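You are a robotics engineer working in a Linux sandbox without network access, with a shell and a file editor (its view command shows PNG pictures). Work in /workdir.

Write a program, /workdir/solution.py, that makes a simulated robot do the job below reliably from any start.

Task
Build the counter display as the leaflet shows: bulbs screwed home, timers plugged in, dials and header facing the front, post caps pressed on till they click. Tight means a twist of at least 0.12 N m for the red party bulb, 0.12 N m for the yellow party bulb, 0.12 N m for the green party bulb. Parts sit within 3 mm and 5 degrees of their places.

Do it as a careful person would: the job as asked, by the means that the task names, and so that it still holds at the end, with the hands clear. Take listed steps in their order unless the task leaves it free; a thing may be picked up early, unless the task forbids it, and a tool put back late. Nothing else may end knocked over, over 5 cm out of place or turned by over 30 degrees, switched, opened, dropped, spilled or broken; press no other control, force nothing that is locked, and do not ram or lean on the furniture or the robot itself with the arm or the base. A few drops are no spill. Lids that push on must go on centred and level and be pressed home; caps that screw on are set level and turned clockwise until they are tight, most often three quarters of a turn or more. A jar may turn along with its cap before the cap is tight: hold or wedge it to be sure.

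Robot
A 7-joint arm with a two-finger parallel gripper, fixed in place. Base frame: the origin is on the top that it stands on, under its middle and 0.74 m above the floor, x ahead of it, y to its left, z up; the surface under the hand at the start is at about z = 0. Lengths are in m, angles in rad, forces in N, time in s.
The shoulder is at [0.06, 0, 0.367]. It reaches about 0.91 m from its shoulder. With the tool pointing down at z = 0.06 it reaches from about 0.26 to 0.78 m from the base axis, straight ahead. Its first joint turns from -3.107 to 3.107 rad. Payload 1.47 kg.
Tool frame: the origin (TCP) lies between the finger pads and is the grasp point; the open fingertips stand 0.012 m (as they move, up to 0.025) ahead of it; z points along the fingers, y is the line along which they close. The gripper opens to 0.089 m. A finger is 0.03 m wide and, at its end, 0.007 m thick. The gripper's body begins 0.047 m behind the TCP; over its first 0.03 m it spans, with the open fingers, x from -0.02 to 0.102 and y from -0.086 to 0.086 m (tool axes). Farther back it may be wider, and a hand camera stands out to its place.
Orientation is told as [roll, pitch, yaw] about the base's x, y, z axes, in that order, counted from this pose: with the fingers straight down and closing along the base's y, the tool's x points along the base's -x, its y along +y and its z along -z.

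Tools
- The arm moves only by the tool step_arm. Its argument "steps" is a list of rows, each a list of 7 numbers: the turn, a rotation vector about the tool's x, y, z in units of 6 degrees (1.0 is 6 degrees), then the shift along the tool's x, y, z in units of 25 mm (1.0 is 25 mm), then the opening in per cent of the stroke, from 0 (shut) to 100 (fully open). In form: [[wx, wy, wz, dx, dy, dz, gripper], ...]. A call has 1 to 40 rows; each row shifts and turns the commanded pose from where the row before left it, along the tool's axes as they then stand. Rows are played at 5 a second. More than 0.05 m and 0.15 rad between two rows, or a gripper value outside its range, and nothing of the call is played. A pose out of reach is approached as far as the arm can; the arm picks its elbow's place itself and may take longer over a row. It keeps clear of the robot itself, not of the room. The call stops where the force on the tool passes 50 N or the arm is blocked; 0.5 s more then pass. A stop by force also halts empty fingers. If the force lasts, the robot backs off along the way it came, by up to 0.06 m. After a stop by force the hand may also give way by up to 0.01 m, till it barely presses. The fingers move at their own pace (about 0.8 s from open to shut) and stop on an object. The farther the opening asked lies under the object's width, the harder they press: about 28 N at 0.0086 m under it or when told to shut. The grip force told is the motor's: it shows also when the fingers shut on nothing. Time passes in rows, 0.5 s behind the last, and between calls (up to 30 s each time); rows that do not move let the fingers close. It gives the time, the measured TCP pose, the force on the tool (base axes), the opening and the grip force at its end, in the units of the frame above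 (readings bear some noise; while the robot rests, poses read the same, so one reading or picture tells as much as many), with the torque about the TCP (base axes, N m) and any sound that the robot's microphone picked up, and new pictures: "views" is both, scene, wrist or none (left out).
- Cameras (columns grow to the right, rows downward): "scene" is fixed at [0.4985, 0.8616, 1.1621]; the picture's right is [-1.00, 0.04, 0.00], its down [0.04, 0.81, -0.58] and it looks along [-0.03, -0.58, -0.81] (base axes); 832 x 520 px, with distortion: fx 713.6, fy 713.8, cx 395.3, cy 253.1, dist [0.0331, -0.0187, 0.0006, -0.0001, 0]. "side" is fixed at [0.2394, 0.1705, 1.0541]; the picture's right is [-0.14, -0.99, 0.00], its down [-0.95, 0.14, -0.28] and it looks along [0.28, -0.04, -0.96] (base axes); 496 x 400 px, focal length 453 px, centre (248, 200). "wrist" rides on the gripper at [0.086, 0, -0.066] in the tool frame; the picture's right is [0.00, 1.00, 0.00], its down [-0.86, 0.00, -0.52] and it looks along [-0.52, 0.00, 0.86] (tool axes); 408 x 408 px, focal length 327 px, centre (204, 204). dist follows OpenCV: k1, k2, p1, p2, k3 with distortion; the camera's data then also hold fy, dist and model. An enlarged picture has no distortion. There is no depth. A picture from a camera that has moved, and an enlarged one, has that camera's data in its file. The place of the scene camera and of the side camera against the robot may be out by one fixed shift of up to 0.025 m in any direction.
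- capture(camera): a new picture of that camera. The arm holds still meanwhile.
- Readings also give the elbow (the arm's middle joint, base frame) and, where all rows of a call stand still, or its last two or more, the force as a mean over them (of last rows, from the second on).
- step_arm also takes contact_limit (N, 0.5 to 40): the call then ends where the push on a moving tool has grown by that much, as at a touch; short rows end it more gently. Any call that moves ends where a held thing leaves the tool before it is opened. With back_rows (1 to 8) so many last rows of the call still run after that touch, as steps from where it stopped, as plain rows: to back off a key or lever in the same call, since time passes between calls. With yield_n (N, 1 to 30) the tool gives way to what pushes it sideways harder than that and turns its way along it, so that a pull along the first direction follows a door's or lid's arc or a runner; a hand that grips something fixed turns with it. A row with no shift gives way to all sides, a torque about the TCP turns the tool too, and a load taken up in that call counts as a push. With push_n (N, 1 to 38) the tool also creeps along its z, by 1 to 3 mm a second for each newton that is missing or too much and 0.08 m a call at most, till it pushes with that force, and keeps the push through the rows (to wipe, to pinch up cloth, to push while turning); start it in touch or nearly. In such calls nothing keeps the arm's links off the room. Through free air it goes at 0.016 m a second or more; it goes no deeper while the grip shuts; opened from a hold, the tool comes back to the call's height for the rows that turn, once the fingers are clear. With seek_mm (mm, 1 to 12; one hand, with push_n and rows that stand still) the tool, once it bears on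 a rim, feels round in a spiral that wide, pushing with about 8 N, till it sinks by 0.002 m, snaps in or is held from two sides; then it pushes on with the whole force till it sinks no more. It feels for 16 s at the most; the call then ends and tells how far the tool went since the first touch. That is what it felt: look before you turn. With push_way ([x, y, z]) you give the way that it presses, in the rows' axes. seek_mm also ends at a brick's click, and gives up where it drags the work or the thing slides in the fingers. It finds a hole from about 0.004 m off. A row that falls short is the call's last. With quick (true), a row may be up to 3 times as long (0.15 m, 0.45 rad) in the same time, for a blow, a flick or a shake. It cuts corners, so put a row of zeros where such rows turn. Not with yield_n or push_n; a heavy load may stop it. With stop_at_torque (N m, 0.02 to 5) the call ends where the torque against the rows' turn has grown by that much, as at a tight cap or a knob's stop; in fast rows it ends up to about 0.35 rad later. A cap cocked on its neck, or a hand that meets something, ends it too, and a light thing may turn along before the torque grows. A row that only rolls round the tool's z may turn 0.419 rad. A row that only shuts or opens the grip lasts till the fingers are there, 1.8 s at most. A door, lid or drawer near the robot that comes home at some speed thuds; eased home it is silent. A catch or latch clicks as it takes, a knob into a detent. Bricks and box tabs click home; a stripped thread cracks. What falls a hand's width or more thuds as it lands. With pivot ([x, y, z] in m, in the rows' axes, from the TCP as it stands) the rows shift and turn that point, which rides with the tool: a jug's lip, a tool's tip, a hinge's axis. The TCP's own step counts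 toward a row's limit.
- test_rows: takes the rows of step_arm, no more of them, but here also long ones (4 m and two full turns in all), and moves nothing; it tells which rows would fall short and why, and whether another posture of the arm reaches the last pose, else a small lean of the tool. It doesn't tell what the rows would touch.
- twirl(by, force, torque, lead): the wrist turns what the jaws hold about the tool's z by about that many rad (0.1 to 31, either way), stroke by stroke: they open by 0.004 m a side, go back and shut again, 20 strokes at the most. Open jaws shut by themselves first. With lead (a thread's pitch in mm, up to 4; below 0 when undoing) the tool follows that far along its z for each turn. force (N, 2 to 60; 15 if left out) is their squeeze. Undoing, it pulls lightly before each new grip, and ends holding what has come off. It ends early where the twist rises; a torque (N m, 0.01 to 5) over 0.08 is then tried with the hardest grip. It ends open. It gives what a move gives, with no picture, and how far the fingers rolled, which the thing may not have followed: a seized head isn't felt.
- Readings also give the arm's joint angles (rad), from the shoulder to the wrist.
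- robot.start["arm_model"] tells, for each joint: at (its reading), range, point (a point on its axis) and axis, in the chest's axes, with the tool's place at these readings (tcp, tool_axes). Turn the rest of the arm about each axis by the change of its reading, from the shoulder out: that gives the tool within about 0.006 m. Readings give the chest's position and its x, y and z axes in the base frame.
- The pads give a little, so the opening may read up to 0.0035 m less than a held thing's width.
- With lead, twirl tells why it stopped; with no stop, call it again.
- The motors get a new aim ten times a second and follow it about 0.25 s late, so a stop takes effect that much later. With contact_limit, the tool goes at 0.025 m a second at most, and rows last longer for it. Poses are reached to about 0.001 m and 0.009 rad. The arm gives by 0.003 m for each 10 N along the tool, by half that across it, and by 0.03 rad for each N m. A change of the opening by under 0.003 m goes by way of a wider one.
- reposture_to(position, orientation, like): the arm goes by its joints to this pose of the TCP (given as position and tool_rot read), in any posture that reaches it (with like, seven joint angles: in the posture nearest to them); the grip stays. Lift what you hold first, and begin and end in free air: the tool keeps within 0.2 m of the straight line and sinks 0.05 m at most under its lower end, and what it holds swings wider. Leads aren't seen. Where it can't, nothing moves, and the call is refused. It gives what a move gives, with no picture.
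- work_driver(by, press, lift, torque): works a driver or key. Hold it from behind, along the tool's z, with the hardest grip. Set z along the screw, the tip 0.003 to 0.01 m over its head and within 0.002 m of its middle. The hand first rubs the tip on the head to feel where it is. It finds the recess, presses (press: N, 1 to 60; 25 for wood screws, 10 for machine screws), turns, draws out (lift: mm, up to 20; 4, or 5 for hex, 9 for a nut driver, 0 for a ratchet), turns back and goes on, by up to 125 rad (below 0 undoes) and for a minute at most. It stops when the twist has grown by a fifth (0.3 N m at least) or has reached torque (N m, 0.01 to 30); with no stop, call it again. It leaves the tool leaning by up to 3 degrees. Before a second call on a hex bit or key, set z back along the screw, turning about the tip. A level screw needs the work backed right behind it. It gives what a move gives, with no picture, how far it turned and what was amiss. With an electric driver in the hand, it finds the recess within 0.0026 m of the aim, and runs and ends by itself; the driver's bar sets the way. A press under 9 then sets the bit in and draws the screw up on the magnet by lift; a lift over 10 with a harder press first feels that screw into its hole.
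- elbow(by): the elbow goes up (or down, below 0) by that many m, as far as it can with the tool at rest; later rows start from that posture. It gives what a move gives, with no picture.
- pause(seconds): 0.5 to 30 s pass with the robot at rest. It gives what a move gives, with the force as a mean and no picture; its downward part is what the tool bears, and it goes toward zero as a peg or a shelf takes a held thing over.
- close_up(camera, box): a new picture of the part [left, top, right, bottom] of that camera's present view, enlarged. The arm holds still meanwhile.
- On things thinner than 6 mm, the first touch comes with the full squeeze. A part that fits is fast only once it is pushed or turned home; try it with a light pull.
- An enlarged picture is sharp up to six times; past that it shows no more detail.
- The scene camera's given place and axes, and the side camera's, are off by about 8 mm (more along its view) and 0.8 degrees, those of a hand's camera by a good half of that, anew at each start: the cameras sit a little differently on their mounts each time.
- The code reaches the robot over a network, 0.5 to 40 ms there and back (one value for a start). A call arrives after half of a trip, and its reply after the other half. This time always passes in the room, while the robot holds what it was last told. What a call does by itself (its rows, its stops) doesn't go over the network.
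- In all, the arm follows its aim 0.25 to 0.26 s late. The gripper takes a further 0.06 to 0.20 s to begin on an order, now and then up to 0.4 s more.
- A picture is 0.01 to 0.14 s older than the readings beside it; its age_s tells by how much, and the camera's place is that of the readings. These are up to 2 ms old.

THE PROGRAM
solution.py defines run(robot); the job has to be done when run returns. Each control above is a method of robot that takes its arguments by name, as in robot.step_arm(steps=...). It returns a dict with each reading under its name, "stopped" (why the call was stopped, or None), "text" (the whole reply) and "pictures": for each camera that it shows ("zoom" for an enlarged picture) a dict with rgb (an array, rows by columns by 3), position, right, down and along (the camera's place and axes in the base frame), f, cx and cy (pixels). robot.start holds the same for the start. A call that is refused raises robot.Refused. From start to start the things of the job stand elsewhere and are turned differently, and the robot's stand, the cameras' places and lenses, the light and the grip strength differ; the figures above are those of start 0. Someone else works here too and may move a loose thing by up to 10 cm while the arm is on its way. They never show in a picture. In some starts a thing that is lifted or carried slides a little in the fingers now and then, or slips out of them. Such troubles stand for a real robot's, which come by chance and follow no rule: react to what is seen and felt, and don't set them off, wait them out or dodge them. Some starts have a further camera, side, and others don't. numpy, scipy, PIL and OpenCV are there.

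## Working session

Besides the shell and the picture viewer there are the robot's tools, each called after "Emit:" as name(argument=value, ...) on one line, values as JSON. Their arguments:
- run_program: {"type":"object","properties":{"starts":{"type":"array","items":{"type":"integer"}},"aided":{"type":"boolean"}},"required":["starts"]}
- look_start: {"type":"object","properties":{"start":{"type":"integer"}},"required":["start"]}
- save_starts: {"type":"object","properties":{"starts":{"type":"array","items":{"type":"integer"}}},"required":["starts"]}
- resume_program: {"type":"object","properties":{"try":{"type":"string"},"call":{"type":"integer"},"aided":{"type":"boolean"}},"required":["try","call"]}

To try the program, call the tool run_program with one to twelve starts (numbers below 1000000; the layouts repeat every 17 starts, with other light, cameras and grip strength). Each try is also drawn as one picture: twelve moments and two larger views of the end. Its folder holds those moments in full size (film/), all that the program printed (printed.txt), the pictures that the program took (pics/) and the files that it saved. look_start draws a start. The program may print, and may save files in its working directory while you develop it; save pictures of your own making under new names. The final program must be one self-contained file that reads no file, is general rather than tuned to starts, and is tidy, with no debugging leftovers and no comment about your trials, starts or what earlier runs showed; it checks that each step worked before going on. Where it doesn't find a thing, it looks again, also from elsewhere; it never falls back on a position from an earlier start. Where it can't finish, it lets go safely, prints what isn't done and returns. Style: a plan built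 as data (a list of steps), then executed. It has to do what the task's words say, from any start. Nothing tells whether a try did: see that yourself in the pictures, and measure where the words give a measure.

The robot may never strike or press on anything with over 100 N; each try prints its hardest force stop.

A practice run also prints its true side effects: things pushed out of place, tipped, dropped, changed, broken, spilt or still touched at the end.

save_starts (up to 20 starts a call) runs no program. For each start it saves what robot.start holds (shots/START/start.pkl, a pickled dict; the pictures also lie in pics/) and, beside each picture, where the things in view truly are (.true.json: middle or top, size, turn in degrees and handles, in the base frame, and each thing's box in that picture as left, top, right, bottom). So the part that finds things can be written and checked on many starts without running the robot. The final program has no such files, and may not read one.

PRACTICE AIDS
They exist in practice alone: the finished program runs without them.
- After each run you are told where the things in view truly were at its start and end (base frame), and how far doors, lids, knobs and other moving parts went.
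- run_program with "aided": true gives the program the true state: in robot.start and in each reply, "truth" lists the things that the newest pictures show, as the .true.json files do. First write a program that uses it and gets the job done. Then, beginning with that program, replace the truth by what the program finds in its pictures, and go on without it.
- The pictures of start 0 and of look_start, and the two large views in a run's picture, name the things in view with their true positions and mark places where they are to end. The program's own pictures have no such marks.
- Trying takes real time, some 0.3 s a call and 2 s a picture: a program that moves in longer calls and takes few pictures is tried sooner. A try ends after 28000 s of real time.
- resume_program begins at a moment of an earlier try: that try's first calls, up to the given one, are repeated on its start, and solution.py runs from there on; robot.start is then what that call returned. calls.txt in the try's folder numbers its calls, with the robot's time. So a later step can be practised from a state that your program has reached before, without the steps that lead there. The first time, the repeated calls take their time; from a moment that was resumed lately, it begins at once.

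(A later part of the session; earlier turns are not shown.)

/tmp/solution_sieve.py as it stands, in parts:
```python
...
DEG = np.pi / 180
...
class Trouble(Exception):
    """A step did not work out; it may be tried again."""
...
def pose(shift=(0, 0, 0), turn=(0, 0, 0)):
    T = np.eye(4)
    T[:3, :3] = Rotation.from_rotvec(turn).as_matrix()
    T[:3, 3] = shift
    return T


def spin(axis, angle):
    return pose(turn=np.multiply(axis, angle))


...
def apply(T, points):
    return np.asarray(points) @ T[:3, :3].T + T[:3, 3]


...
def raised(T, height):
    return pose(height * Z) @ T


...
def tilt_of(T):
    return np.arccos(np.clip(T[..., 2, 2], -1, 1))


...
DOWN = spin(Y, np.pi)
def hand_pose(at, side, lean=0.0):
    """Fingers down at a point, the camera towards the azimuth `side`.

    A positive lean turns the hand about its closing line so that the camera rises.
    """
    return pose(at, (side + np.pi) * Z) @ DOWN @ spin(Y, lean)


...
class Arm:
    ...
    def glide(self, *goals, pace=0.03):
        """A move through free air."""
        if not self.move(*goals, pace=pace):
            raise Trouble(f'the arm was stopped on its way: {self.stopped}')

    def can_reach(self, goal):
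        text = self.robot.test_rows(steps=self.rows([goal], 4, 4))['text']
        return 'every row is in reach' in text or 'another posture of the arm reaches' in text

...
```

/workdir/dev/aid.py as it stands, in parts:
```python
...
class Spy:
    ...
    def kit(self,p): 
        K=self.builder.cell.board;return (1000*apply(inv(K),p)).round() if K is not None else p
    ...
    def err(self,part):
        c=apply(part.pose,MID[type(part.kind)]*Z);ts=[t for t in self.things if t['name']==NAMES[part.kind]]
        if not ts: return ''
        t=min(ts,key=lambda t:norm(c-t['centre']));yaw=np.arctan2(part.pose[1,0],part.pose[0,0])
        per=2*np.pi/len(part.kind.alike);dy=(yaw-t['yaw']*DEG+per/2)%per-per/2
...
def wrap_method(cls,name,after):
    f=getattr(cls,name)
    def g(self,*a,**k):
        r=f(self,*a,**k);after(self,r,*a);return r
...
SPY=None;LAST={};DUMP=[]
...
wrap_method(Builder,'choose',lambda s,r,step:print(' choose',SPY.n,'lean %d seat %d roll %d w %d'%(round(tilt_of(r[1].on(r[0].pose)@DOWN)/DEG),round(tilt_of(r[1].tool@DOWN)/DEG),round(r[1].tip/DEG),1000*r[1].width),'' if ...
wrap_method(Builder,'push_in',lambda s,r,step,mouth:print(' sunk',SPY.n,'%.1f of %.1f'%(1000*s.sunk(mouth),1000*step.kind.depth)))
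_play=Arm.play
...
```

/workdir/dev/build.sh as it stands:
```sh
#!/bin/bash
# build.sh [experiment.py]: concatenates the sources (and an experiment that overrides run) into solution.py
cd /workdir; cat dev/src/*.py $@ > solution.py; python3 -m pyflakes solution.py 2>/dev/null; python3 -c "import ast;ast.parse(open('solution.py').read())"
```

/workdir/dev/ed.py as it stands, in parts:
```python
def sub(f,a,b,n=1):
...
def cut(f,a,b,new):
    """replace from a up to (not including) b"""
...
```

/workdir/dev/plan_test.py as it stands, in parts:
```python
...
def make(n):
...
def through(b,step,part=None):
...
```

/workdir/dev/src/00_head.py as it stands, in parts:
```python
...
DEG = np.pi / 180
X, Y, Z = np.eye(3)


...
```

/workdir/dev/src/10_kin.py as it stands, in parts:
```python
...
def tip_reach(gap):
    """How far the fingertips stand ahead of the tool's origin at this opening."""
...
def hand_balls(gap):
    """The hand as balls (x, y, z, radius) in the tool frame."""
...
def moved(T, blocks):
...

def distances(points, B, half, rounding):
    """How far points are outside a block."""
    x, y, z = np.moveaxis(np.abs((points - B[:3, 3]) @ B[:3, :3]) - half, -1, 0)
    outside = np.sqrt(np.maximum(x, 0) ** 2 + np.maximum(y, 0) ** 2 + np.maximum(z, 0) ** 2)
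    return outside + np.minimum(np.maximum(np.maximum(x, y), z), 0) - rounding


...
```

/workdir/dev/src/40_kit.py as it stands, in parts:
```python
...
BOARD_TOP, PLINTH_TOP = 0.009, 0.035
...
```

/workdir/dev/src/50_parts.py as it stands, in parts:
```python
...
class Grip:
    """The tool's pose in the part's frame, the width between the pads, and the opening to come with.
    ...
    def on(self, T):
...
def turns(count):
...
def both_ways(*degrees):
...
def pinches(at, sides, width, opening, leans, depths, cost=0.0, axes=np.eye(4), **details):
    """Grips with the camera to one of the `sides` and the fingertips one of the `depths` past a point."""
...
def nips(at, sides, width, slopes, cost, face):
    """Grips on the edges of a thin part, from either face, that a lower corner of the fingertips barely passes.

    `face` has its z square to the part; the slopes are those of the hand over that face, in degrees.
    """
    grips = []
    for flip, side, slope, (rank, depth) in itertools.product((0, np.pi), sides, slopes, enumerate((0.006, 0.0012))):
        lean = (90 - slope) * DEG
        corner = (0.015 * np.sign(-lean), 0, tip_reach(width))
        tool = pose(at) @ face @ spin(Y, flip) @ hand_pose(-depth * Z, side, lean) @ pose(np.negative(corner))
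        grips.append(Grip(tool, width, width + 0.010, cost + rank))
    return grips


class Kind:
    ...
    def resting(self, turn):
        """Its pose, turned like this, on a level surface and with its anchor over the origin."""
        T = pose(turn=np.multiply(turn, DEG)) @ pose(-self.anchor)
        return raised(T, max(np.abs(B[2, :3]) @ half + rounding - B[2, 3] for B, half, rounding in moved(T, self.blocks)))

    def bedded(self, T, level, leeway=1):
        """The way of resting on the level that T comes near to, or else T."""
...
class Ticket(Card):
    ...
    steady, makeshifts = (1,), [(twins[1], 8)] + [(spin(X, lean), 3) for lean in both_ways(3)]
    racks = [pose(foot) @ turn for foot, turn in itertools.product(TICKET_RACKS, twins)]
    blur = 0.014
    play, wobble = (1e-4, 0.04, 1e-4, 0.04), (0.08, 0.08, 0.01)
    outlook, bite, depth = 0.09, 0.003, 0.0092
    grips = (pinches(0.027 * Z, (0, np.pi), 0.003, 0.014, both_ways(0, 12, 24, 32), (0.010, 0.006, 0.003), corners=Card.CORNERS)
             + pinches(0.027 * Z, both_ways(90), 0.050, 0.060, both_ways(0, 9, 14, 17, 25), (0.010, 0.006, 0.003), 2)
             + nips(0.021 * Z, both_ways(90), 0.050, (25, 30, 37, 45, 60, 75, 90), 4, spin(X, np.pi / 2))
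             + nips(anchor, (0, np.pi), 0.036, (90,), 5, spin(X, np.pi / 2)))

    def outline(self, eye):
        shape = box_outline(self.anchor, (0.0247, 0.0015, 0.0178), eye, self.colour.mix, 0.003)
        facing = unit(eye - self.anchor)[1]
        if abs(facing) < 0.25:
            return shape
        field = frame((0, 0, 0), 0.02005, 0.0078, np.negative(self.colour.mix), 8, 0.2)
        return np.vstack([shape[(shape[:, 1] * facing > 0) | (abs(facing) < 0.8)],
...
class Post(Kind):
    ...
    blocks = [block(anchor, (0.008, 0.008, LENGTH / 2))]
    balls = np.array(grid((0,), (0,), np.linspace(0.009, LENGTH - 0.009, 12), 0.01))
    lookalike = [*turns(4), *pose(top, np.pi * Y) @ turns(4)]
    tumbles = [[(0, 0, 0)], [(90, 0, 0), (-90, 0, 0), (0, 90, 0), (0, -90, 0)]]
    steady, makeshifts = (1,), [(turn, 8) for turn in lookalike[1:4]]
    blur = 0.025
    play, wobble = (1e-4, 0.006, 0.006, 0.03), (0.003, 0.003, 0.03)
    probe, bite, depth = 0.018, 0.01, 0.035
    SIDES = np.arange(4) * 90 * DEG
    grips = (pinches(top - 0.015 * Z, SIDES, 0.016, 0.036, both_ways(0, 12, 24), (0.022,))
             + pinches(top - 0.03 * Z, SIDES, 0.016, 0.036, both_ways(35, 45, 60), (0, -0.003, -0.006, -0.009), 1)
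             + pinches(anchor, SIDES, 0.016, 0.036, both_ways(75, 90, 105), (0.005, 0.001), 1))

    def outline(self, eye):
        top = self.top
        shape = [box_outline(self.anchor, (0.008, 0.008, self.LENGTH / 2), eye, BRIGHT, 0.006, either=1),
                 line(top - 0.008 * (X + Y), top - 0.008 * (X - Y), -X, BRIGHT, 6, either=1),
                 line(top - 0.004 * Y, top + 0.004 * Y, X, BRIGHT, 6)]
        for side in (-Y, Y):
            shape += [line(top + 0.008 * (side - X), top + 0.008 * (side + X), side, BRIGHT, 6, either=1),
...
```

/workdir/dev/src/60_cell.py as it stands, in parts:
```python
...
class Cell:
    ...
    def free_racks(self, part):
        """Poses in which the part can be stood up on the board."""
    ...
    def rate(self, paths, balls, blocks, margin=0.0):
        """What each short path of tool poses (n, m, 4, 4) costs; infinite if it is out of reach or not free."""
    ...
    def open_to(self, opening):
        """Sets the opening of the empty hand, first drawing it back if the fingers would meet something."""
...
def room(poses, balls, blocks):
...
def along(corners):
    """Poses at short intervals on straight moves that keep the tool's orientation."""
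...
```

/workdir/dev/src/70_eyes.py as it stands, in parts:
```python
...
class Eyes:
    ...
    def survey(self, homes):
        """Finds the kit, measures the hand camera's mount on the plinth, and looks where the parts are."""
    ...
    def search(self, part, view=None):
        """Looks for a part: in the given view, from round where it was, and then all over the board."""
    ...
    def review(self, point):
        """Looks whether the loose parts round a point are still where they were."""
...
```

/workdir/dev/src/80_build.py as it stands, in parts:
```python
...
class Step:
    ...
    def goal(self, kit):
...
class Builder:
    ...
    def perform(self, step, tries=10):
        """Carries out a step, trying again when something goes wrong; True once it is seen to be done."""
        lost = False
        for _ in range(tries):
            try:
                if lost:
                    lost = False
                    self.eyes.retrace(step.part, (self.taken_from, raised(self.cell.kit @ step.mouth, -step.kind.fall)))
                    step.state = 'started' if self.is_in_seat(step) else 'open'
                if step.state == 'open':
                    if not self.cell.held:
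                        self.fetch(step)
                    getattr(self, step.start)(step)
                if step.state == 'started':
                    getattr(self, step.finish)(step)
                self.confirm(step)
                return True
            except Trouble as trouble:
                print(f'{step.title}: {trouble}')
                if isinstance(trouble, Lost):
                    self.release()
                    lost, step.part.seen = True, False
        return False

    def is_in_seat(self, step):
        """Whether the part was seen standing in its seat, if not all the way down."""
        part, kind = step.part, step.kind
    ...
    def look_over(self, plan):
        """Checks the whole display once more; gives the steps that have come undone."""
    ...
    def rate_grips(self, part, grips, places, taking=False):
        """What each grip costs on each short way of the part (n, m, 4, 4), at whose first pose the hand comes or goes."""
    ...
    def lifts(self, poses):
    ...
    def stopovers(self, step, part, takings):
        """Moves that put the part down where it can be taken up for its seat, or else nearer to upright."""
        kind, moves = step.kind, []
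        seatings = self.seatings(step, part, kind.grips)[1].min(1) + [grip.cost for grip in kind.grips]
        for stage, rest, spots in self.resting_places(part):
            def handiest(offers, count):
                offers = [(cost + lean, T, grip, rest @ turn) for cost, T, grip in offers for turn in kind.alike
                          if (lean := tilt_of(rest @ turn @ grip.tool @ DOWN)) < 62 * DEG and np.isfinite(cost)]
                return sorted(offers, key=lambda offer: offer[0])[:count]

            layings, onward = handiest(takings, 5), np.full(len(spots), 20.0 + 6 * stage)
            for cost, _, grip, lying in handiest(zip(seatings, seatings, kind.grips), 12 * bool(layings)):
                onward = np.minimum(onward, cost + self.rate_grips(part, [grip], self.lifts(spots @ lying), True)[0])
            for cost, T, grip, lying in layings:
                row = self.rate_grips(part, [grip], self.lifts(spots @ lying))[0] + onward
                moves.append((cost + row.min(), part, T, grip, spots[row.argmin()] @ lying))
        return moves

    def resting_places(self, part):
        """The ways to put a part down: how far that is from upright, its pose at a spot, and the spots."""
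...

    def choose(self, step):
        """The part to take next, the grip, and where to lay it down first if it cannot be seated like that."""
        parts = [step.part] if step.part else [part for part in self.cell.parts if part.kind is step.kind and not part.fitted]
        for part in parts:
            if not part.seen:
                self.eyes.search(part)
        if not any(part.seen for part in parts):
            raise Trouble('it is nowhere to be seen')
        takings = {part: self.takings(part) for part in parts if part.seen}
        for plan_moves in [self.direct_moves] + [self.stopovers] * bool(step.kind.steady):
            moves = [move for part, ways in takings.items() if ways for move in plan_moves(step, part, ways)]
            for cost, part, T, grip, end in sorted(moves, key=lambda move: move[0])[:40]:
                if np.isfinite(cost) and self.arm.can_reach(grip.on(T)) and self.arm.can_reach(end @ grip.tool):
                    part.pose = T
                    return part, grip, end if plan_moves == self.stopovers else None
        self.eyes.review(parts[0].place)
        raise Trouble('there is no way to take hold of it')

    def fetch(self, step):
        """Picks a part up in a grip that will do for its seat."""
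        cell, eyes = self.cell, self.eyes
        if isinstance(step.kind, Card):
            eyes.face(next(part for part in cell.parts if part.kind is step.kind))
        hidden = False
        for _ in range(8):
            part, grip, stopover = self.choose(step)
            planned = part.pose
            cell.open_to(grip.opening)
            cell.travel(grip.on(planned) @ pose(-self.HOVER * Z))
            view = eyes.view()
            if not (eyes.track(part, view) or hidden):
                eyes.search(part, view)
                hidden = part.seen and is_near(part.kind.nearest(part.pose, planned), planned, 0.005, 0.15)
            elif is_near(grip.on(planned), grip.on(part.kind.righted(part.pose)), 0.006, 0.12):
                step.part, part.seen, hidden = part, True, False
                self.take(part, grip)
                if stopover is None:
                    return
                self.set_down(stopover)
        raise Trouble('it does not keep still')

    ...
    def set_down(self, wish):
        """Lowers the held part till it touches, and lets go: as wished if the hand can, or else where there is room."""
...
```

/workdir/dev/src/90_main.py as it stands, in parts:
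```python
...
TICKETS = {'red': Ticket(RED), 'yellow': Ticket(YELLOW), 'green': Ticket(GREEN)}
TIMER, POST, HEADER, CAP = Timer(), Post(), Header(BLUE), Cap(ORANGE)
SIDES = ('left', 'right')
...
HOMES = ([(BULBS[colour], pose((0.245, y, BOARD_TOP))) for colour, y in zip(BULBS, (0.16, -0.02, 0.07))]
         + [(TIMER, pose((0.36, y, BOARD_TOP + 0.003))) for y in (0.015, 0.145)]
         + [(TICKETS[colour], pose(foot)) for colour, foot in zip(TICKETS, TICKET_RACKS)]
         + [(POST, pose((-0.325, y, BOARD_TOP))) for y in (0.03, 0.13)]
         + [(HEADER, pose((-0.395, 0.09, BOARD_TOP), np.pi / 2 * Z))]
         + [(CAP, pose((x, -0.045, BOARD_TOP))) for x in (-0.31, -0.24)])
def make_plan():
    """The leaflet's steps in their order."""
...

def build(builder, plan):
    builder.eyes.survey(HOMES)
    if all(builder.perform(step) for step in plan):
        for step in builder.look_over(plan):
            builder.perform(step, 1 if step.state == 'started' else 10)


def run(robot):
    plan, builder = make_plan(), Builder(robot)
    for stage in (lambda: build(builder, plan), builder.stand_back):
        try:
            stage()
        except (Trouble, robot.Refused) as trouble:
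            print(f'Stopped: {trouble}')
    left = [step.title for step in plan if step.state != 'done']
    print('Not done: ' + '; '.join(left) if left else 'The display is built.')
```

```bash
cd /workdir/dev; export OMP_NUM_THREADS=1; cat > /tmp/e.py <<'EOF'
from ed import *
sub('8','''        seatings = self.seatings(step, part, kind.grips)[1].min(1) + [grip.cost for grip in kind.grips]
        for stage, rest, spots in self.resting_places(part):
''','''        seatings, racks = self.seatings(step, part, kind.grips)[1].min(1), self.cell.free_racks(part)
        if len(racks):
            seatings = np.minimum(seatings, 8 + self.rate_grips(part, kind.grips, self.lifts(racks)).min(1))
        seatings += [grip.cost for grip in kind.grips]
        for stage, rest, spots in self.resting_places(part):
''')
cut('8','    def choose(self, step):','    def fetch(self, step):','''    def choose(self, step):
        """The part to take next, the grip, and where to put it down first if it cannot be seated like that."""
        parts = [step.part] if step.part else [part for part in self.cell.parts if part.kind is step.kind and not part.fitted]
        for part in parts:
            if not part.seen:
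                self.eyes.search(part)
        takings = {part: self.takings(part) for part in parts if part.seen}
        for plan_moves in [self.direct_moves] + [self.stopovers] * bool(step.kind.steady):
            moves = [move for part, ways in takings.items() if ways for move in plan_moves(step, part, ways)]
            for cost, part, T, grip, end in sorted(moves, key=lambda move: move[0])[:40]:
                if np.isfinite(cost) and self.arm.can_reach(grip.on(T)) and self.arm.can_reach(end @ grip.tool):
                    part.pose = T
                    return part, grip, end if plan_moves == self.stopovers else None
        step.part = None
        for part in takings:
            self.drag_out(part)
            self.eyes.review(part.place)
        raise Trouble('there is no way to take hold of it' if takings else 'it is nowhere to be seen')

    def drag_out(self, part):
        """Draws a part that lies hemmed in towards the open, with the tips of the shut fingers on its top."""
        arm, cell, kind = self.arm, self.cell, part.kind
        level = cell.level(part.place)
        if part.pose is kind.bedded(part.pose, level) or kind.top_of(part.pose) > level + 0.04:
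            return
        blocks = cell.blocks(part)
        upright = [piece for piece in blocks if top_of([piece]) > level + 0.002]
        shifts = np.array([apply(turn, length * X) for turn in turns(24) for length in (0.03, 0.06, 0.1)])
        gaps = np.array([room(along([part.pose, pose(shift) @ part.pose]), kind.balls, upright) for shift in shifts], object)
        gains = [min(row[-1], 0.08) - row[0] if row.min() > min(row[0], 0.003) - 0.001
                 and cell.level(part.place + shift) == level else 0 for row, shift in zip(gaps, shifts)]
        tools = np.array([hand_pose((*spot[:2], kind.top_of(part.pose)), side, lean)
                          @ pose((0.015 * np.sign(lean), 0, -tip_reach(0)))
                          for spot in apply(part.pose, kind.handles) for side in np.arange(12) * 30 * DEG
                          for lean in both_ways(0, 20, 35)])
        moves = []
        for i in np.argsort(gains)[::-1][:8]:
            paths = np.stack([raised(tools, 0.05)] + [pose(share * shifts[i]) @ tools for share in (0, 0.3, 0.6, 1)], 1)
            costs = cell.rate(paths, hand_balls(0), blocks) + 2 * tilt_of(tools @ DOWN) - 60 * gains[i]
            if gains[i] > 0.005 and np.isfinite(costs.min()):
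                moves.append((costs.min(), tools[costs.argmin()], shifts[i]))
        if moves:
            _, tool, shift = min(moves, key=lambda move: move[0])
            cell.open_to(0.0)
            cell.travel(raised(tool, 0.05))
            arm.move(raised(tool, -0.005), pace=0.003, contact_limit=2)
            if arm.tool[2, 3] < tool[2, 3] + 0.004:
                arm.move(pose(shift) @ arm.tool, pace=0.005, push_n=5, push_way=(-arm.tool[2, :3]).tolist())
                part.pose = pose(shift) @ part.pose
            arm.glide(raised(arm.tool, 0.05), pace=0.01)

''')
sub('8',"kind.top_of(part.pose) > level + 0.04:","top > level + 0.04:")
sub('8',"        level = cell.level(part.place)\n        if part.pose is","        level, top = cell.level(part.place), top_of(moved(part.pose, kind.blocks))\n        if part.pose is")
sub('8',"kind.top_of(part.pose)), side","top), side")
sub('8',"""        gaps = np.array([room(along([part.pose, pose(shift) @ part.pose]), kind.balls, upright) for shift in shifts], object)
""","""        gaps = [room(along([part.pose, pose(shift) @ part.pose]), kind.balls, upright) for shift in shifts]
""")
sub('8',"apply(part.pose, kind.handles)","apply(part.pose, kind.anchor * np.c_[[0.5, 1, 1.5]])")
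sub('1','''def distances(points, B, half, rounding):''','''def top_of(blocks):
    return max(B[2, 3] + np.abs(B[2, :3]) @ half + rounding for B, half, rounding in blocks)


def distances(points, B, half, rounding):''')
sub('5',"""        return raised(T, max(np.abs(B[2, :3]) @ half + rounding - B[2, 3] for B, half, rounding in moved(T, self.blocks)))""",
"""        return raised(T, top_of(moved(DOWN @ T, self.blocks)))""")
sub('8','''                    lost, step.part.seen = True, False
        return False
''','''                    lost, step.part.seen = True, False
        if self.cell.held:
            self.set_down(self.taken_from)
        return False
''')
cut('9','def build(builder, plan):','def run(robot):','''def build(builder, plan):
    """Goes through the plan.  Among parts of one sort, one that gives trouble gets another turn after the others."""
    builder.eyes.survey(HOMES)
    for _, steps in itertools.groupby(plan, lambda step: type(step.kind)):
        troubled = [step for step in list(steps) if not builder.perform(step)]
        if not all(builder.perform(step) for step in troubled):
            return
    for step in builder.look_over(plan):
        builder.perform(step, 1 if step.state == 'started' else 10)


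''')
sub('aid',"wrap_method(Builder,'push_in'","""_drag=Builder.drag_out
def drag(self,part):
    p=part.place;n=SPY.n;_drag(self,part);print(' drag',n,'-',SPY.n,SPY.kit(p),'->',SPY.kit(part.place),SPY.err(part))
Builder.drag_out=drag
wrap_method(Builder,'push_in'""")
EOF
PYTHONPATH=. python /tmp/e.py; cd ..; bash dev/build.sh; cd dev; cat > plan_test3.py <<'EOF'
from plan_test import *
rng=np.random.default_rng(int(sys.argv[1]))
for n in map(int,sys.argv[2:]):
    b=make(n);plan=make_plan();print('layout',n)
    def travel(T): b.arm.tool=T
    def move(T,**k): b.arm.tool=T;return True
    b.cell.travel=travel;b.arm.move=move;b.cell.open_to=lambda o:0
    for step in plan:
        parts=[p for p in b.cell.parts if p.kind is step.kind and not p.fitted]
        if step.kind in TICKETS.values() or step.kind is POST:
            p=parts[0];home=p.place*(1,1,0)
            for k in range(2):
                stage,rest=step.kind.rests[1+k]
                for _ in range(200):
                    p.pose=pose(home+(*rng.uniform(-.08,.08,2),BOARD_TOP),rng.uniform(0,7)*Z)@rest
                    if b.cell.level(p.place)==BOARD_TOP and room(p.pose[None],p.kind.balls,[k for k in b.cell.blocks(p) if k[0][2,3]>.005])[0]>.003: break
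                out=[]
                for _ in range(3):
                    step.part=p;t=time.time();at=(1000*apply(inv(b.cell.kit),p.place)[:2]).round();r=through(b,step)[0];out+=[at,*r]
                    if 'FAIL' not in r: break
                    out.append('%.0fs'%(time.time()-t))
                print('  ',step.title[12:],*out,sep=' ; ')
        p=parts[0];p.pose=step.goal(b.cell.kit);p.fitted=True
EOF
(python plan_test3.py 1 14 7 0 > /tmp/a.txt 2>&1 &  python plan_test3.py 2 2 3 > /tmp/b.txt 2>&1; wait); cat /tmp/a.txt /tmp/b.txt | cut -c1-260
```

```text
layout 14
   ; red ticket ; [-291.   88.] ; FAIL ; 1s ; [-291.   88.] ; FAIL ; 2s ; [-291.   88.] ; FAIL ; 2s
   ; red ticket ; [-184.  118.] ; lean 0 seat 90 w50 d50 STOP [122. 160.] tilt 89 (6s) ; lean 53 seat 37 w50 d50 STOP [-245.  115.] tilt 0 (6s) ; lean 24 seat 24 w3 d5 (1s)
   ; yellow ticket ; [-263.  229.] ; lean 15 seat 75 w50 d50 STOP [-76. 151.] tilt 89 (4s) ; lean 53 seat 37 w50 d50 STOP [-245.  115.] tilt 0 (5s) ; lean 17 seat 17 w50 d20 (1s)
   ; yellow ticket ; [-178.  136.] ; lean 0 seat 90 w50 d50 STOP [-76. 151.] tilt 89 (4s) ; lean 53 seat 37 w50 d50 STOP [-245.  115.] tilt 0 (4s) ; lean 17 seat 17 w50 d20 (1s)
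   ; green ticket ; [-299.   80.] ; FAIL ; 1s ; [-299.   80.] ; FAIL ; 2s ; [-299.   80.] ; FAIL ; 1s
   ; green ticket ; [-267.   -1.] ; FAIL ; 1s ; [-267.   -1.] ; FAIL ; 1s ; [-267.   -1.] ; FAIL ; 1s
   ;  left post ; [-368.  -11.] ; FAIL ; 1s ; [-368.  -11.] ; FAIL ; 1s ; [-368.  -11.] ; FAIL ; 1s
   ;  left post ; [-275.  -45.] ; FAIL ; 4s ; [-275.  -75.] ; lean 30 seat 60 w16 d15 (1s)
   ;  right post ; [-372.  203.] ; FAIL ; 3s ; [-365.  232.] ; lean 15 seat 105 w16 d15 STOP [-297.  116.] tilt 89 (3s) ; lean 30 seat 60 w16 d15 (1s)
   ;  right post ; [-287.  146.] ; FAIL ; 4s ; [-287.  146.] ; FAIL ; 4s ; [-287.  146.] ; FAIL ; 4s
layout 7
   ; red ticket ; [-175.  167.] ; lean 0 seat 90 w50 d50 STOP [124. 169.] tilt 89 (7s) ; lean 53 seat 37 w50 d50 STOP [-245.  115.] tilt 0 (6s) ; lean 12 seat 12 w3 d10 (2s)
   ; red ticket ; [-291.  164.] ; lean 45 seat 135 w50 d50 STOP [124. 169.] tilt 89 (3s) ; lean 0 seat 90 w50 d50 STOP [124. 169.] tilt 89 (6s) ; lean 0 seat 90 w50 d50 STOP [124. 169.] tilt 89 (6s) ; lean 0 seat 90 w50 d50 STOP [124. 169.] tilt 89 (6s) ; LOOP
   ; yellow ticket ; [-317.  208.] ; lean 0 seat 90 w50 d50 STOP [ 22. 160.] tilt 89 (5s) ; lean 60 seat 30 w50 d50 STOP [-245.  185.] tilt 0 (6s) ; lean 12 seat 12 w3 d10 (3s)
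   ; yellow ticket ; [-173.  115.] ; lean 15 seat 75 w50 d50 STOP [ 56. 151.] tilt 89 (4s) ; lean 53 seat 37 w50 d50 STOP [-245.  115.] tilt 0 (7s) ; lean 0 seat 0 w3 d10 (2s)
   ; green ticket ; [-210.    8.] ; FAIL ; 2s ; [-210.    8.] ; FAIL ; 2s ; [-210.    8.] ; FAIL ; 1s
   ; green ticket ; [-290.   -1.] ; FAIL ; 1s ; [-260.   -1.] ; FAIL ; 2s ; [-260.   -1.] ; FAIL ; 2s
   ;  left post ; [-374.   20.] ; FAIL ; 1s ; [-374.   20.] ; FAIL ; 1s ; [-374.   20.] ; FAIL ; 1s
   ;  left post ; [-279.   47.] ; FAIL ; 4s ; [-279.  -13.] ; FAIL ; 4s ; [-279.  -13.] ; FAIL ; 4s
   ;  right post ; [-368.   56.] ; FAIL ; 2s ; [-360.   27.] ; FAIL ; 2s ; [-360.   27.] ; FAIL ; 2s
   ;  right post ; [-293.  207.] ; lean 0 seat 90 w16 d15 STOP [117. 116.] tilt 89 (3s) ; lean 30 seat 60 w16 d15 (0s)
layout 0
   ; red ticket ; [-274.  152.] ; lean 45 seat 45 w50 d50 (0s)
   ; red ticket ; [-201.  144.] ; lean 0 seat 90 w50 d50 STOP [ 37. 165.] tilt 89 (6s) ; lean 60 seat 30 w50 d50 (0s)
   ; yellow ticket ; [-279.  165.] ; lean 0 seat 90 w50 d50 STOP [ 37. 165.] tilt 89 (5s) ; lean 60 seat 30 w50 d50 (0s)
   ; yellow ticket ; [-213.  157.] ; lean 0 seat 90 w50 d50 STOP [ 37. 165.] tilt 89 (6s) ; lean 60 seat 30 w50 d50 (0s)
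   ; green ticket ; [-257.    1.] ; FAIL ; 2s ; [-287.    1.] ; FAIL ; 1s ; [-287.    1.] ; FAIL ; 1s
   ; green ticket ; [-317.   85.] ; FAIL ; 1s ; [-287.   85.] ; lean 60 seat 30 w50 d50 (0s)
   ;  left post ; [-291.    3.] ; lean 0 seat 90 w16 d15 STOP [105. 183.] tilt 89 (4s) ; lean 45 seat 45 w16 d20 (1s)
   ;  left post ; [-279.   90.] ; lean 0 seat 90 w16 d15 STOP [105. 183.] tilt 89 (5s) ; lean 30 seat 60 w16 d15 (1s)
   ;  right post ; [-347.  169.] ; FAIL ; 5s ; [-339.  198.] ; FAIL ; 5s ; [-339.  198.] ; FAIL ; 4s
   ;  right post ; [-360.   59.] ; FAIL ; 3s ; [-360.   59.] ; FAIL ; 4s ; [-360.   59.] ; FAIL ; 3s
layout 2
   ; red ticket ; [-213.   77.] ; FAIL ; 3s ; [-163.  163.] ; lean 0 seat 90 w50 d50 STOP [-76. 151.] tilt 89 (5s) ; lean 53 seat 37 w50 d50 STOP [-245.  115.] tilt 0 (5s) ; lean 0 seat 0 w3 d10 (1s)
   ; red ticket ; [-313.   86.] ; FAIL ; 1s ; [-313.   86.] ; FAIL ; 1s ; [-313.   86.] ; FAIL ; 1s
   ; yellow ticket ; [-308.  175.] ; FAIL ; 3s ; [-323.  233.] ; lean 0 seat 90 w50 d50 STOP [-76. 151.] tilt 89 (5s) ; lean 0 seat 90 w50 d50 STOP [-76. 151.] tilt 89 (6s) ; lean 0 seat 90 w50 d50 STOP [-76. 151.] tilt 89 (6s) ; lean 0 seat 90 w50 d50 STOP [-
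   ; yellow ticket ; [-171.  121.] ; lean 0 seat 90 w50 d50 STOP [-76. 151.] tilt 89 (7s) ; lean 53 seat 37 w50 d50 STOP [-245.  115.] tilt 0 (7s) ; lean 12 seat 12 w3 d10 (2s)
   ; green ticket ; [-257.   85.] ; lean 0 seat 90 w50 d50 STOP [-76. 151.] tilt 89 (5s) ; lean 0 seat 90 w50 d50 STOP [-76. 151.] tilt 89 (7s) ; lean 0 seat 90 w50 d50 STOP [-76. 151.] tilt 89 (7s) ; lean 0 seat 90 w50 d50 STOP [-76. 151.] tilt 89 (7s) ; LOOP
   ; green ticket ; [-235.   -1.] ; lean 0 seat 90 w50 d50 STOP [-76. 151.] tilt 89 (4s) ; lean 53 seat 37 w50 d50 STOP [-245.  115.] tilt 0 (7s) ; lean 17 seat 17 w50 d20 (2s)
   ;  left post ; [-287.   67.] ; lean 0 seat 90 w16 d15 STOP [-137.  116.] tilt 89 (3s) ; lean 30 seat 60 w16 d15 (0s)
   ;  left post ; [-289.   -9.] ; FAIL ; 4s ; [-289.   -9.] ; FAIL ; 2s ; [-289.   -9.] ; FAIL ; 2s
   ;  right post ; [-251.  210.] ; FAIL ; 5s ; [-222.  217.] ; lean 0 seat 90 w16 d15 STOP [-137.  116.] tilt 89 (3s) ; lean 30 seat 60 w16 d15 (0s)
   ;  right post ; [-291.  101.] ; lean 30 seat 60 w16 d15 (0s)
layout 3
   ; red ticket ; [-180.  190.] ; lean 0 seat 90 w50 d50 STOP [-76. 151.] tilt 89 (4s) ; lean 53 seat 37 w50 d50 (0s)
   ; red ticket ; [-209.  143.] ; lean 0 seat 90 w36 d60 STOP [-76. 151.] tilt 89 (4s) ; lean 53 seat 37 w50 d50 (0s)
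   ; yellow ticket ; [-177.  201.] ; lean 0 seat 90 w50 d50 STOP [-76. 151.] tilt 89 (9s) ; lean 53 seat 37 w50 d50 (0s)
   ; yellow ticket ; [-189.  123.] ; lean 0 seat 90 w50 d50 STOP [-76. 151.] tilt 89 (8s) ; lean 53 seat 37 w50 d50 (0s)
   ; green ticket ; [-279.   85.] ; lean 45 seat 45 w50 d50 STOP [-44. 169.] tilt 89 (7s) ; lean 0 seat 90 w50 d50 STOP [-51. 176.] tilt 89 (8s) ; lean 0 seat 90 w50 d50 STOP [-51. 176.] tilt 89 (7s) ; lean 0 seat 90 w50 d50 STOP [-51. 176.] tilt 89 (8s) ; LOO
   ; green ticket ; [-286.   71.] ; FAIL ; 2s ; [-286.   71.] ; FAIL ; 2s ; [-286.   71.] ; FAIL ; 2s
   ;  left post ; [-336.  -27.] ; FAIL ; 5s ; [-336.  -27.] ; FAIL ; 5s ; [-336.  -27.] ; FAIL ; 5s
   ;  left post ; [-283.  -16.] ; lean 30 seat 60 w16 d15 (1s)
   ;  right post ; [-358.  109.] ; FAIL ; 4s ; [-358.    9.] ; lean 30 seat 60 w16 d25 (0s)
   ;  right post ; [-373.  187.] ; FAIL ; 4s ; [-358.  161.] ; FAIL ; 4s ; [-358.  161.] ; FAIL ; 4s
```

```bash
cd /workdir/dev; export OMP_NUM_THREADS=1; cat > /tmp/e.py <<'EOF'
from ed import *
sub('8',"layings, onward = handiest(takings, 5),","layings, onward = handiest(takings, 180 // len(spots)),")
sub('5',"""             + nips(anchor, (0, np.pi), 0.036, (90,), 5, spin(X, np.pi / 2)))""",
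"""             + sum((nips((x, 0, 0.018), (0, np.pi), 0.036, (70, 90, 110), 5 + 60 * abs(x), spin(X, np.pi / 2))
                    for x in (0, -0.015, 0.015, -0.029, 0.029)), [])
             + sum((nips(z * Z, both_ways(90), 0.050, (90,), 7, spin(X, np.pi / 2)) for z in (-0.004, 0.008, 0.04)), []))""")
sub('5',"grips.append(Grip(tool, width, width + 0.010, cost + rank))","grips.append(Grip(tool, width, width + 0.008, cost + rank))")
sub('5',"""             + pinches(anchor, SIDES, 0.016, 0.036, both_ways(75, 90, 105), (0.005, 0.001), 1))""",
"""             + [grip for sides, z in itertools.product([SIDES], np.linspace(0.008, 0.169, 7))
                for grip in pinches(z * Z, sides, 0.016, 0.028, both_ways(65, 90, 115), (0.005, 0.001), 1 + 30 * abs(z - 0.0885))])""")
sub('5',"""    SIDES = np.arange(4) * 90 * DEG
    grips = (pinches(top - 0.015 * Z, SIDES,""","""    grips = (pinches(top - 0.015 * Z, QUARTERS,""")
sub('5',"pinches(top - 0.03 * Z, SIDES,","pinches(top - 0.03 * Z, QUARTERS,")
sub('5',"""             + [grip for sides, z in itertools.product([SIDES], np.linspace(0.008, 0.169, 7))
                for grip in pinches(z * Z, sides, 0.016, 0.028, both_ways(65, 90, 115), (0.005, 0.001), 1 + 30 * abs(z - 0.0885))])""",
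"""             + sum((pinches((0.0885 + z) * Z, QUARTERS, 0.016, 0.028, both_ways(65, 90, 115), (0.005, 0.001), 1 + 30 * abs(z))
                    for z in np.linspace(-0.08, 0.08, 7)), []))""")
sub('0',"X, Y, Z = np.eye(3)\n","QUARTERS = np.arange(4) * 90 * DEG\nX, Y, Z = np.eye(3)\n")
EOF
PYTHONPATH=. python /tmp/e.py; cd ..; bash dev/build.sh; cd dev; sed -i 's/p.pose=pose(home+(\*rng.uniform(-.08,.08,2),BOARD_TOP)/p.pose=pose(home+(*(rng.uniform((-.04,-.06),(.08,.06)) if step.kind is not POST else rng.uniform(-.09,.09,2)),BOARD_TOP)/' plan_test3.py
(python plan_test3.py 1 14 7 0 > /tmp/a.txt 2>&1 &  python plan_test3.py 2 2 3 6 > /tmp/b.txt 2>&1; wait); cat /tmp/a.txt /tmp/b.txt | sed 's/ tilt 89//g; s/lean /L/g; s/seat /S/g' | cut -c1-230
```

```text
layout 14
   ; red ticket ; [-275.   78.] ; L20 S90 w36 d77 STOP [156. 151.] (3s) ; L15 S75 w50 d50 STOP [122. 160.] (5s) ; L15 S75 w50 d50 STOP [122. 160.] (6s) ; L15 S75 w50 d50 STOP [122. 160.] (4s) ; LOOP
   ; red ticket ; [-201.  129.] ; L0 S90 w50 d50 STOP [122. 160.] (4s) ; L53 S37 w50 d50 STOP [-245.  115.] tilt 0 (6s) ; L24 S24 w3 d5 (1s)
   ; yellow ticket ; [-199.  207.] ; L0 S90 w50 d50 STOP [-76. 151.] (4s) ; L53 S37 w50 d50 STOP [-245.  115.] tilt 0 (4s) ; L17 S17 w50 d20 (1s)
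   ; yellow ticket ; [-248.  150.] ; L20 S90 w36 d60 STOP [ 24. 151.] (3s) ; L60 S30 w50 d50 STOP [-245.  115.] tilt 0 (4s) ; L17 S17 w50 d20 (1s)
   ; green ticket ; [-262.   12.] ; L20 S90 w36 d69 STOP [ 22. 160.] (3s) ; L60 S30 w50 d50 STOP [-245.  185.] tilt 0 (6s) ; L24 S24 w3 d5 (2s)
   ; green ticket ; [-216.   76.] ; L20 S90 w36 d60 STOP [-44. 151.] (4s) ; L60 S30 w50 d50 STOP [-245.  115.] tilt 0 (5s) ; L17 S17 w50 d20 (1s)
   ;  left post ; [-373.  -16.] ; L0 S90 w16 d39 STOP [-148.  160.] (4s) ; L30 S60 w16 d15 (1s)
   ;  left post ; [-269.  -54.] ; L25 S65 w16 d31 (1s)
   ;  right post ; [-292.  199.] ; L30 S60 w16 d15 (1s)
   ;  right post ; [-371.  213.] ; L0 S90 w16 d31 STOP [-297.  116.] (6s) ; L30 S60 w16 d15 (1s)
layout 7
   ; red ticket ; [-268.  155.] ; L0 S90 w50 d50 STOP [124. 169.] (6s) ; L53 S37 w50 d50 STOP [-245.  115.] tilt 0 (6s) ; L12 S12 w3 d10 (2s)
   ; red ticket ; [-193.  166.] ; L0 S90 w36 d60 STOP [124. 169.] (5s) ; L0 S90 w50 d50 STOP [124. 169.] (7s) ; L0 S90 w50 d50 STOP [124. 169.] (6s) ; L0 S90 w50 d50 STOP [124. 169.] (5s) ; LOOP
   ; yellow ticket ; [-215.  219.] ; L0 S90 w36 d60 STOP [ 22. 160.] (4s) ; L60 S30 w50 d50 STOP [-245.  185.] tilt 0 (6s) ; L12 S12 w3 d10 (2s)
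   ; yellow ticket ; [-191.  153.] ; L15 S75 w50 d50 STOP [ 56. 151.] (6s) ; L53 S37 w50 d50 STOP [-245.  115.] tilt 0 (7s) ; L0 S0 w3 d10 (1s)
   ; green ticket ; [-200.   95.] ; L0 S90 w50 d50 STOP [ 22. 160.] (5s) ; L60 S30 w50 d50 (0s)
   ; green ticket ; [-231.   81.] ; L0 S90 w50 d50 STOP [ 56. 151.] (4s) ; L53 S37 w50 d50 (0s)
   ;  left post ; [-322.   71.] ; L0 S90 w16 d15 STOP [117. 116.] (5s) ; L30 S60 w16 d15 (1s)
   ;  left post ; [-343.  -21.] ; L45 S45 w16 d25 (1s)
   ;  right post ; [-363.  193.] ; L25 S65 w16 d26 (0s)
   ;  right post ; [-315.  208.] ; L25 S65 w16 d26 (0s)
layout 0
   ; red ticket ; [-181.  128.] ; L60 S30 w50 d50 (0s)
   ; red ticket ; [-193.  124.] ; L0 S90 w50 d50 STOP [ 37. 165.] (4s) ; L60 S30 w50 d50 (0s)
   ; yellow ticket ; [-309.  186.] ; FAIL ; 3s ; [-316.  215.] ; FAIL ; 4s ; [-316.  215.] ; FAIL ; 4s
   ; yellow ticket ; [-309.  177.] ; FAIL ; 5s ; [-325.  235.] ; L20 S90 w36 d77 STOP [ 37. 165.] (6s) ; L60 S30 w50 d50 (0s)
   ; green ticket ; [-270.  -10.] ; L20 S90 w36 d69 STOP [ 37. 165.] (4s) ; L60 S30 w50 d50 (0s)
   ; green ticket ; [-269.  -11.] ; L20 S90 w36 d60 STOP [ 37. 165.] (5s) ; L60 S30 w50 d50 (0s)
   ;  left post ; [-297.   75.] ; L0 S90 w16 d15 STOP [105. 183.] (4s) ; L45 S45 w16 d20 (1s)
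   ;  left post ; [-325.  -85.] ; L45 S45 w16 d10 (1s)
   ;  right post ; [-352.  167.] ; FAIL ; 3s ; [-360.  138.] ; FAIL ; 3s ; [-360.  138.] ; FAIL ; 4s
   ;  right post ; [-278.  158.] ; L0 S90 w16 d23 STOP [-43.  97.] (6s) ; L30 S60 w16 d15 (1s)
layout 2
   ; red ticket ; [-198.  158.] ; L0 S90 w36 d60 STOP [-76. 151.] (4s) ; L53 S37 w50 d50 STOP [-245.  115.] tilt 0 (5s) ; L0 S0 w3 d10 (2s)
   ; red ticket ; [-186.  138.] ; L0 S90 w50 d50 STOP [-76. 151.] (5s) ; L53 S37 w50 d50 STOP [-245.  115.] tilt 0 (5s) ; L12 S12 w3 d10 (2s)
   ; yellow ticket ; [-277.  213.] ; L0 S90 w36 d60 STOP [-76. 151.] (5s) ; L0 S90 w50 d50 STOP [-76. 151.] (6s) ; L0 S90 w50 d50 STOP [-76. 151.] (6s) ; L0 S90 w50 d50 STOP [-76. 151.] (4s) ; LOOP
   ; yellow ticket ; [-302.  194.] ; L0 S90 w50 d50 STOP [-76. 151.] (3s) ; L53 S37 w50 d50 STOP [-245.  115.] tilt 0 (4s) ; L12 S12 w3 d10 (1s)
   ; green ticket ; [-190.  121.] ; L0 S90 w36 d60 STOP [-76. 151.] (3s) ; L0 S90 w50 d50 STOP [-76. 151.] (4s) ; L0 S90 w50 d50 STOP [-76. 151.] (5s) ; L0 S90 w50 d50 STOP [-76. 151.] (6s) ; LOOP
   ; green ticket ; [-220.   71.] ; L30 S120 w50 d50 STOP [-76. 151.] (3s) ; L53 S37 w50 d50 STOP [-245.  115.] tilt 0 (6s) ; L17 S17 w50 d20 (1s)
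   ;  left post ; [-297.  115.] ; L25 S65 w16 d23 (0s)
   ;  left post ; [-283.   72.] ; L0 S90 w16 d15 STOP [-137.  116.] (4s) ; L30 S60 w16 d15 (1s)
   ;  right post ; [-353.  105.] ; FAIL ; 2s ; [-361.  134.] ; FAIL ; 1s ; [-361.  134.] ; FAIL ; 1s
   ;  right post ; [-293.   44.] ; L0 S90 w16 d31 STOP [-137.  116.] (4s) ; L30 S60 w16 d15 (0s)
layout 3
   ; red ticket ; [-248.   81.] ; L0 S90 w50 d50 STOP [-76. 151.] (4s) ; L53 S37 w50 d50 (0s)
   ; red ticket ; [-212.  154.] ; L0 S90 w50 d50 STOP [-76. 151.] (4s) ; L53 S37 w50 d50 (0s)
   ; yellow ticket ; [-273.  156.] ; L45 S45 w50 d50 (0s)
   ; yellow ticket ; [-250.  151.] ; L0 S90 w50 d50 STOP [-76. 151.] (6s) ; L53 S37 w50 d50 (0s)
   ; green ticket ; [-263.   79.] ; L0 S90 w50 d50 STOP [-51. 176.] (4s) ; L0 S90 w50 d50 STOP [-51. 176.] (5s) ; L0 S90 w50 d50 STOP [-51. 176.] (7s) ; L0 S90 w50 d50 STOP [-51. 176.] (6s) ; LOOP
   ; green ticket ; [-205.   36.] ; L15 S105 w50 d50 STOP [-51. 176.] (4s) ; L0 S90 w50 d50 STOP [-51. 176.] (8s) ; L0 S90 w50 d50 STOP [-51. 176.] (7s) ; L0 S90 w50 d50 STOP [-51. 176.] (6s) ; LOOP
   ;  left post ; [-284.  -14.] ; L0 S90 w16 d15 STOP [-137.  116.] (5s) ; L45 S45 w16 d20 (1s)
   ;  left post ; [-287.   -2.] ; L0 S90 w16 d15 STOP [-137.  116.] (5s) ; L30 S60 w16 d15 (1s)
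   ;  right post ; [-252.  215.] ; L0 S90 w16 d15 STOP [-137.  116.] (4s) ; L30 S60 w16 d15 (0s)
   ;  right post ; [-291.  146.] ; L30 S60 w16 d15 (1s)
layout 6
   ; red ticket ; [-282.  154.] ; L53 S37 w50 d50 (0s)
   ; red ticket ; [-288.  156.] ; FAIL ; 4s ; [-331.  199.] ; FAIL ; 5s ; [-323.  228.] ; L20 S90 w36 d60 STOP [117. 165.] (4s) ; L60 S30 w50 d50 (0s)
   ; yellow ticket ; [-218.  218.] ; L0 S90 w50 d50 STOP [ 17. 165.] (6s) ; L60 S30 w50 d50 (0s)
   ; yellow ticket ; [-269.  219.] ; L0 S90 w50 d50 STOP [ 17. 165.] (6s) ; L60 S30 w50 d50 (0s)
   ; green ticket ; [-287.   93.] ; L0 S90 w36 d69 STOP [-117.  155.] (5s) ; L53 S37 w50 d50 (0s)
   ; green ticket ; [-243.    9.] ; L20 S90 w36 d69 STOP [ 17. 165.] (5s) ; L53 S37 w50 d50 (0s)
   ;  left post ; [-358.   37.] ; L25 S115 w16 d39 STOP [-185.  137.] (3s) ; L45 S45 w16 d25 (1s)
   ;  left post ; [-299.   87.] ; L25 S65 w16 d15 (0s)
   ;  right post ; [-344.  229.] ; L0 S90 w16 d31 STOP [-63.  97.] (4s) ; L30 S60 w16 d15 (0s)
   ;  right post ; [-350.  228.] ; L0 S90 w16 d31 STOP [-15. 183.] (5s) ; L30 S60 w16 d15 (0s)
```

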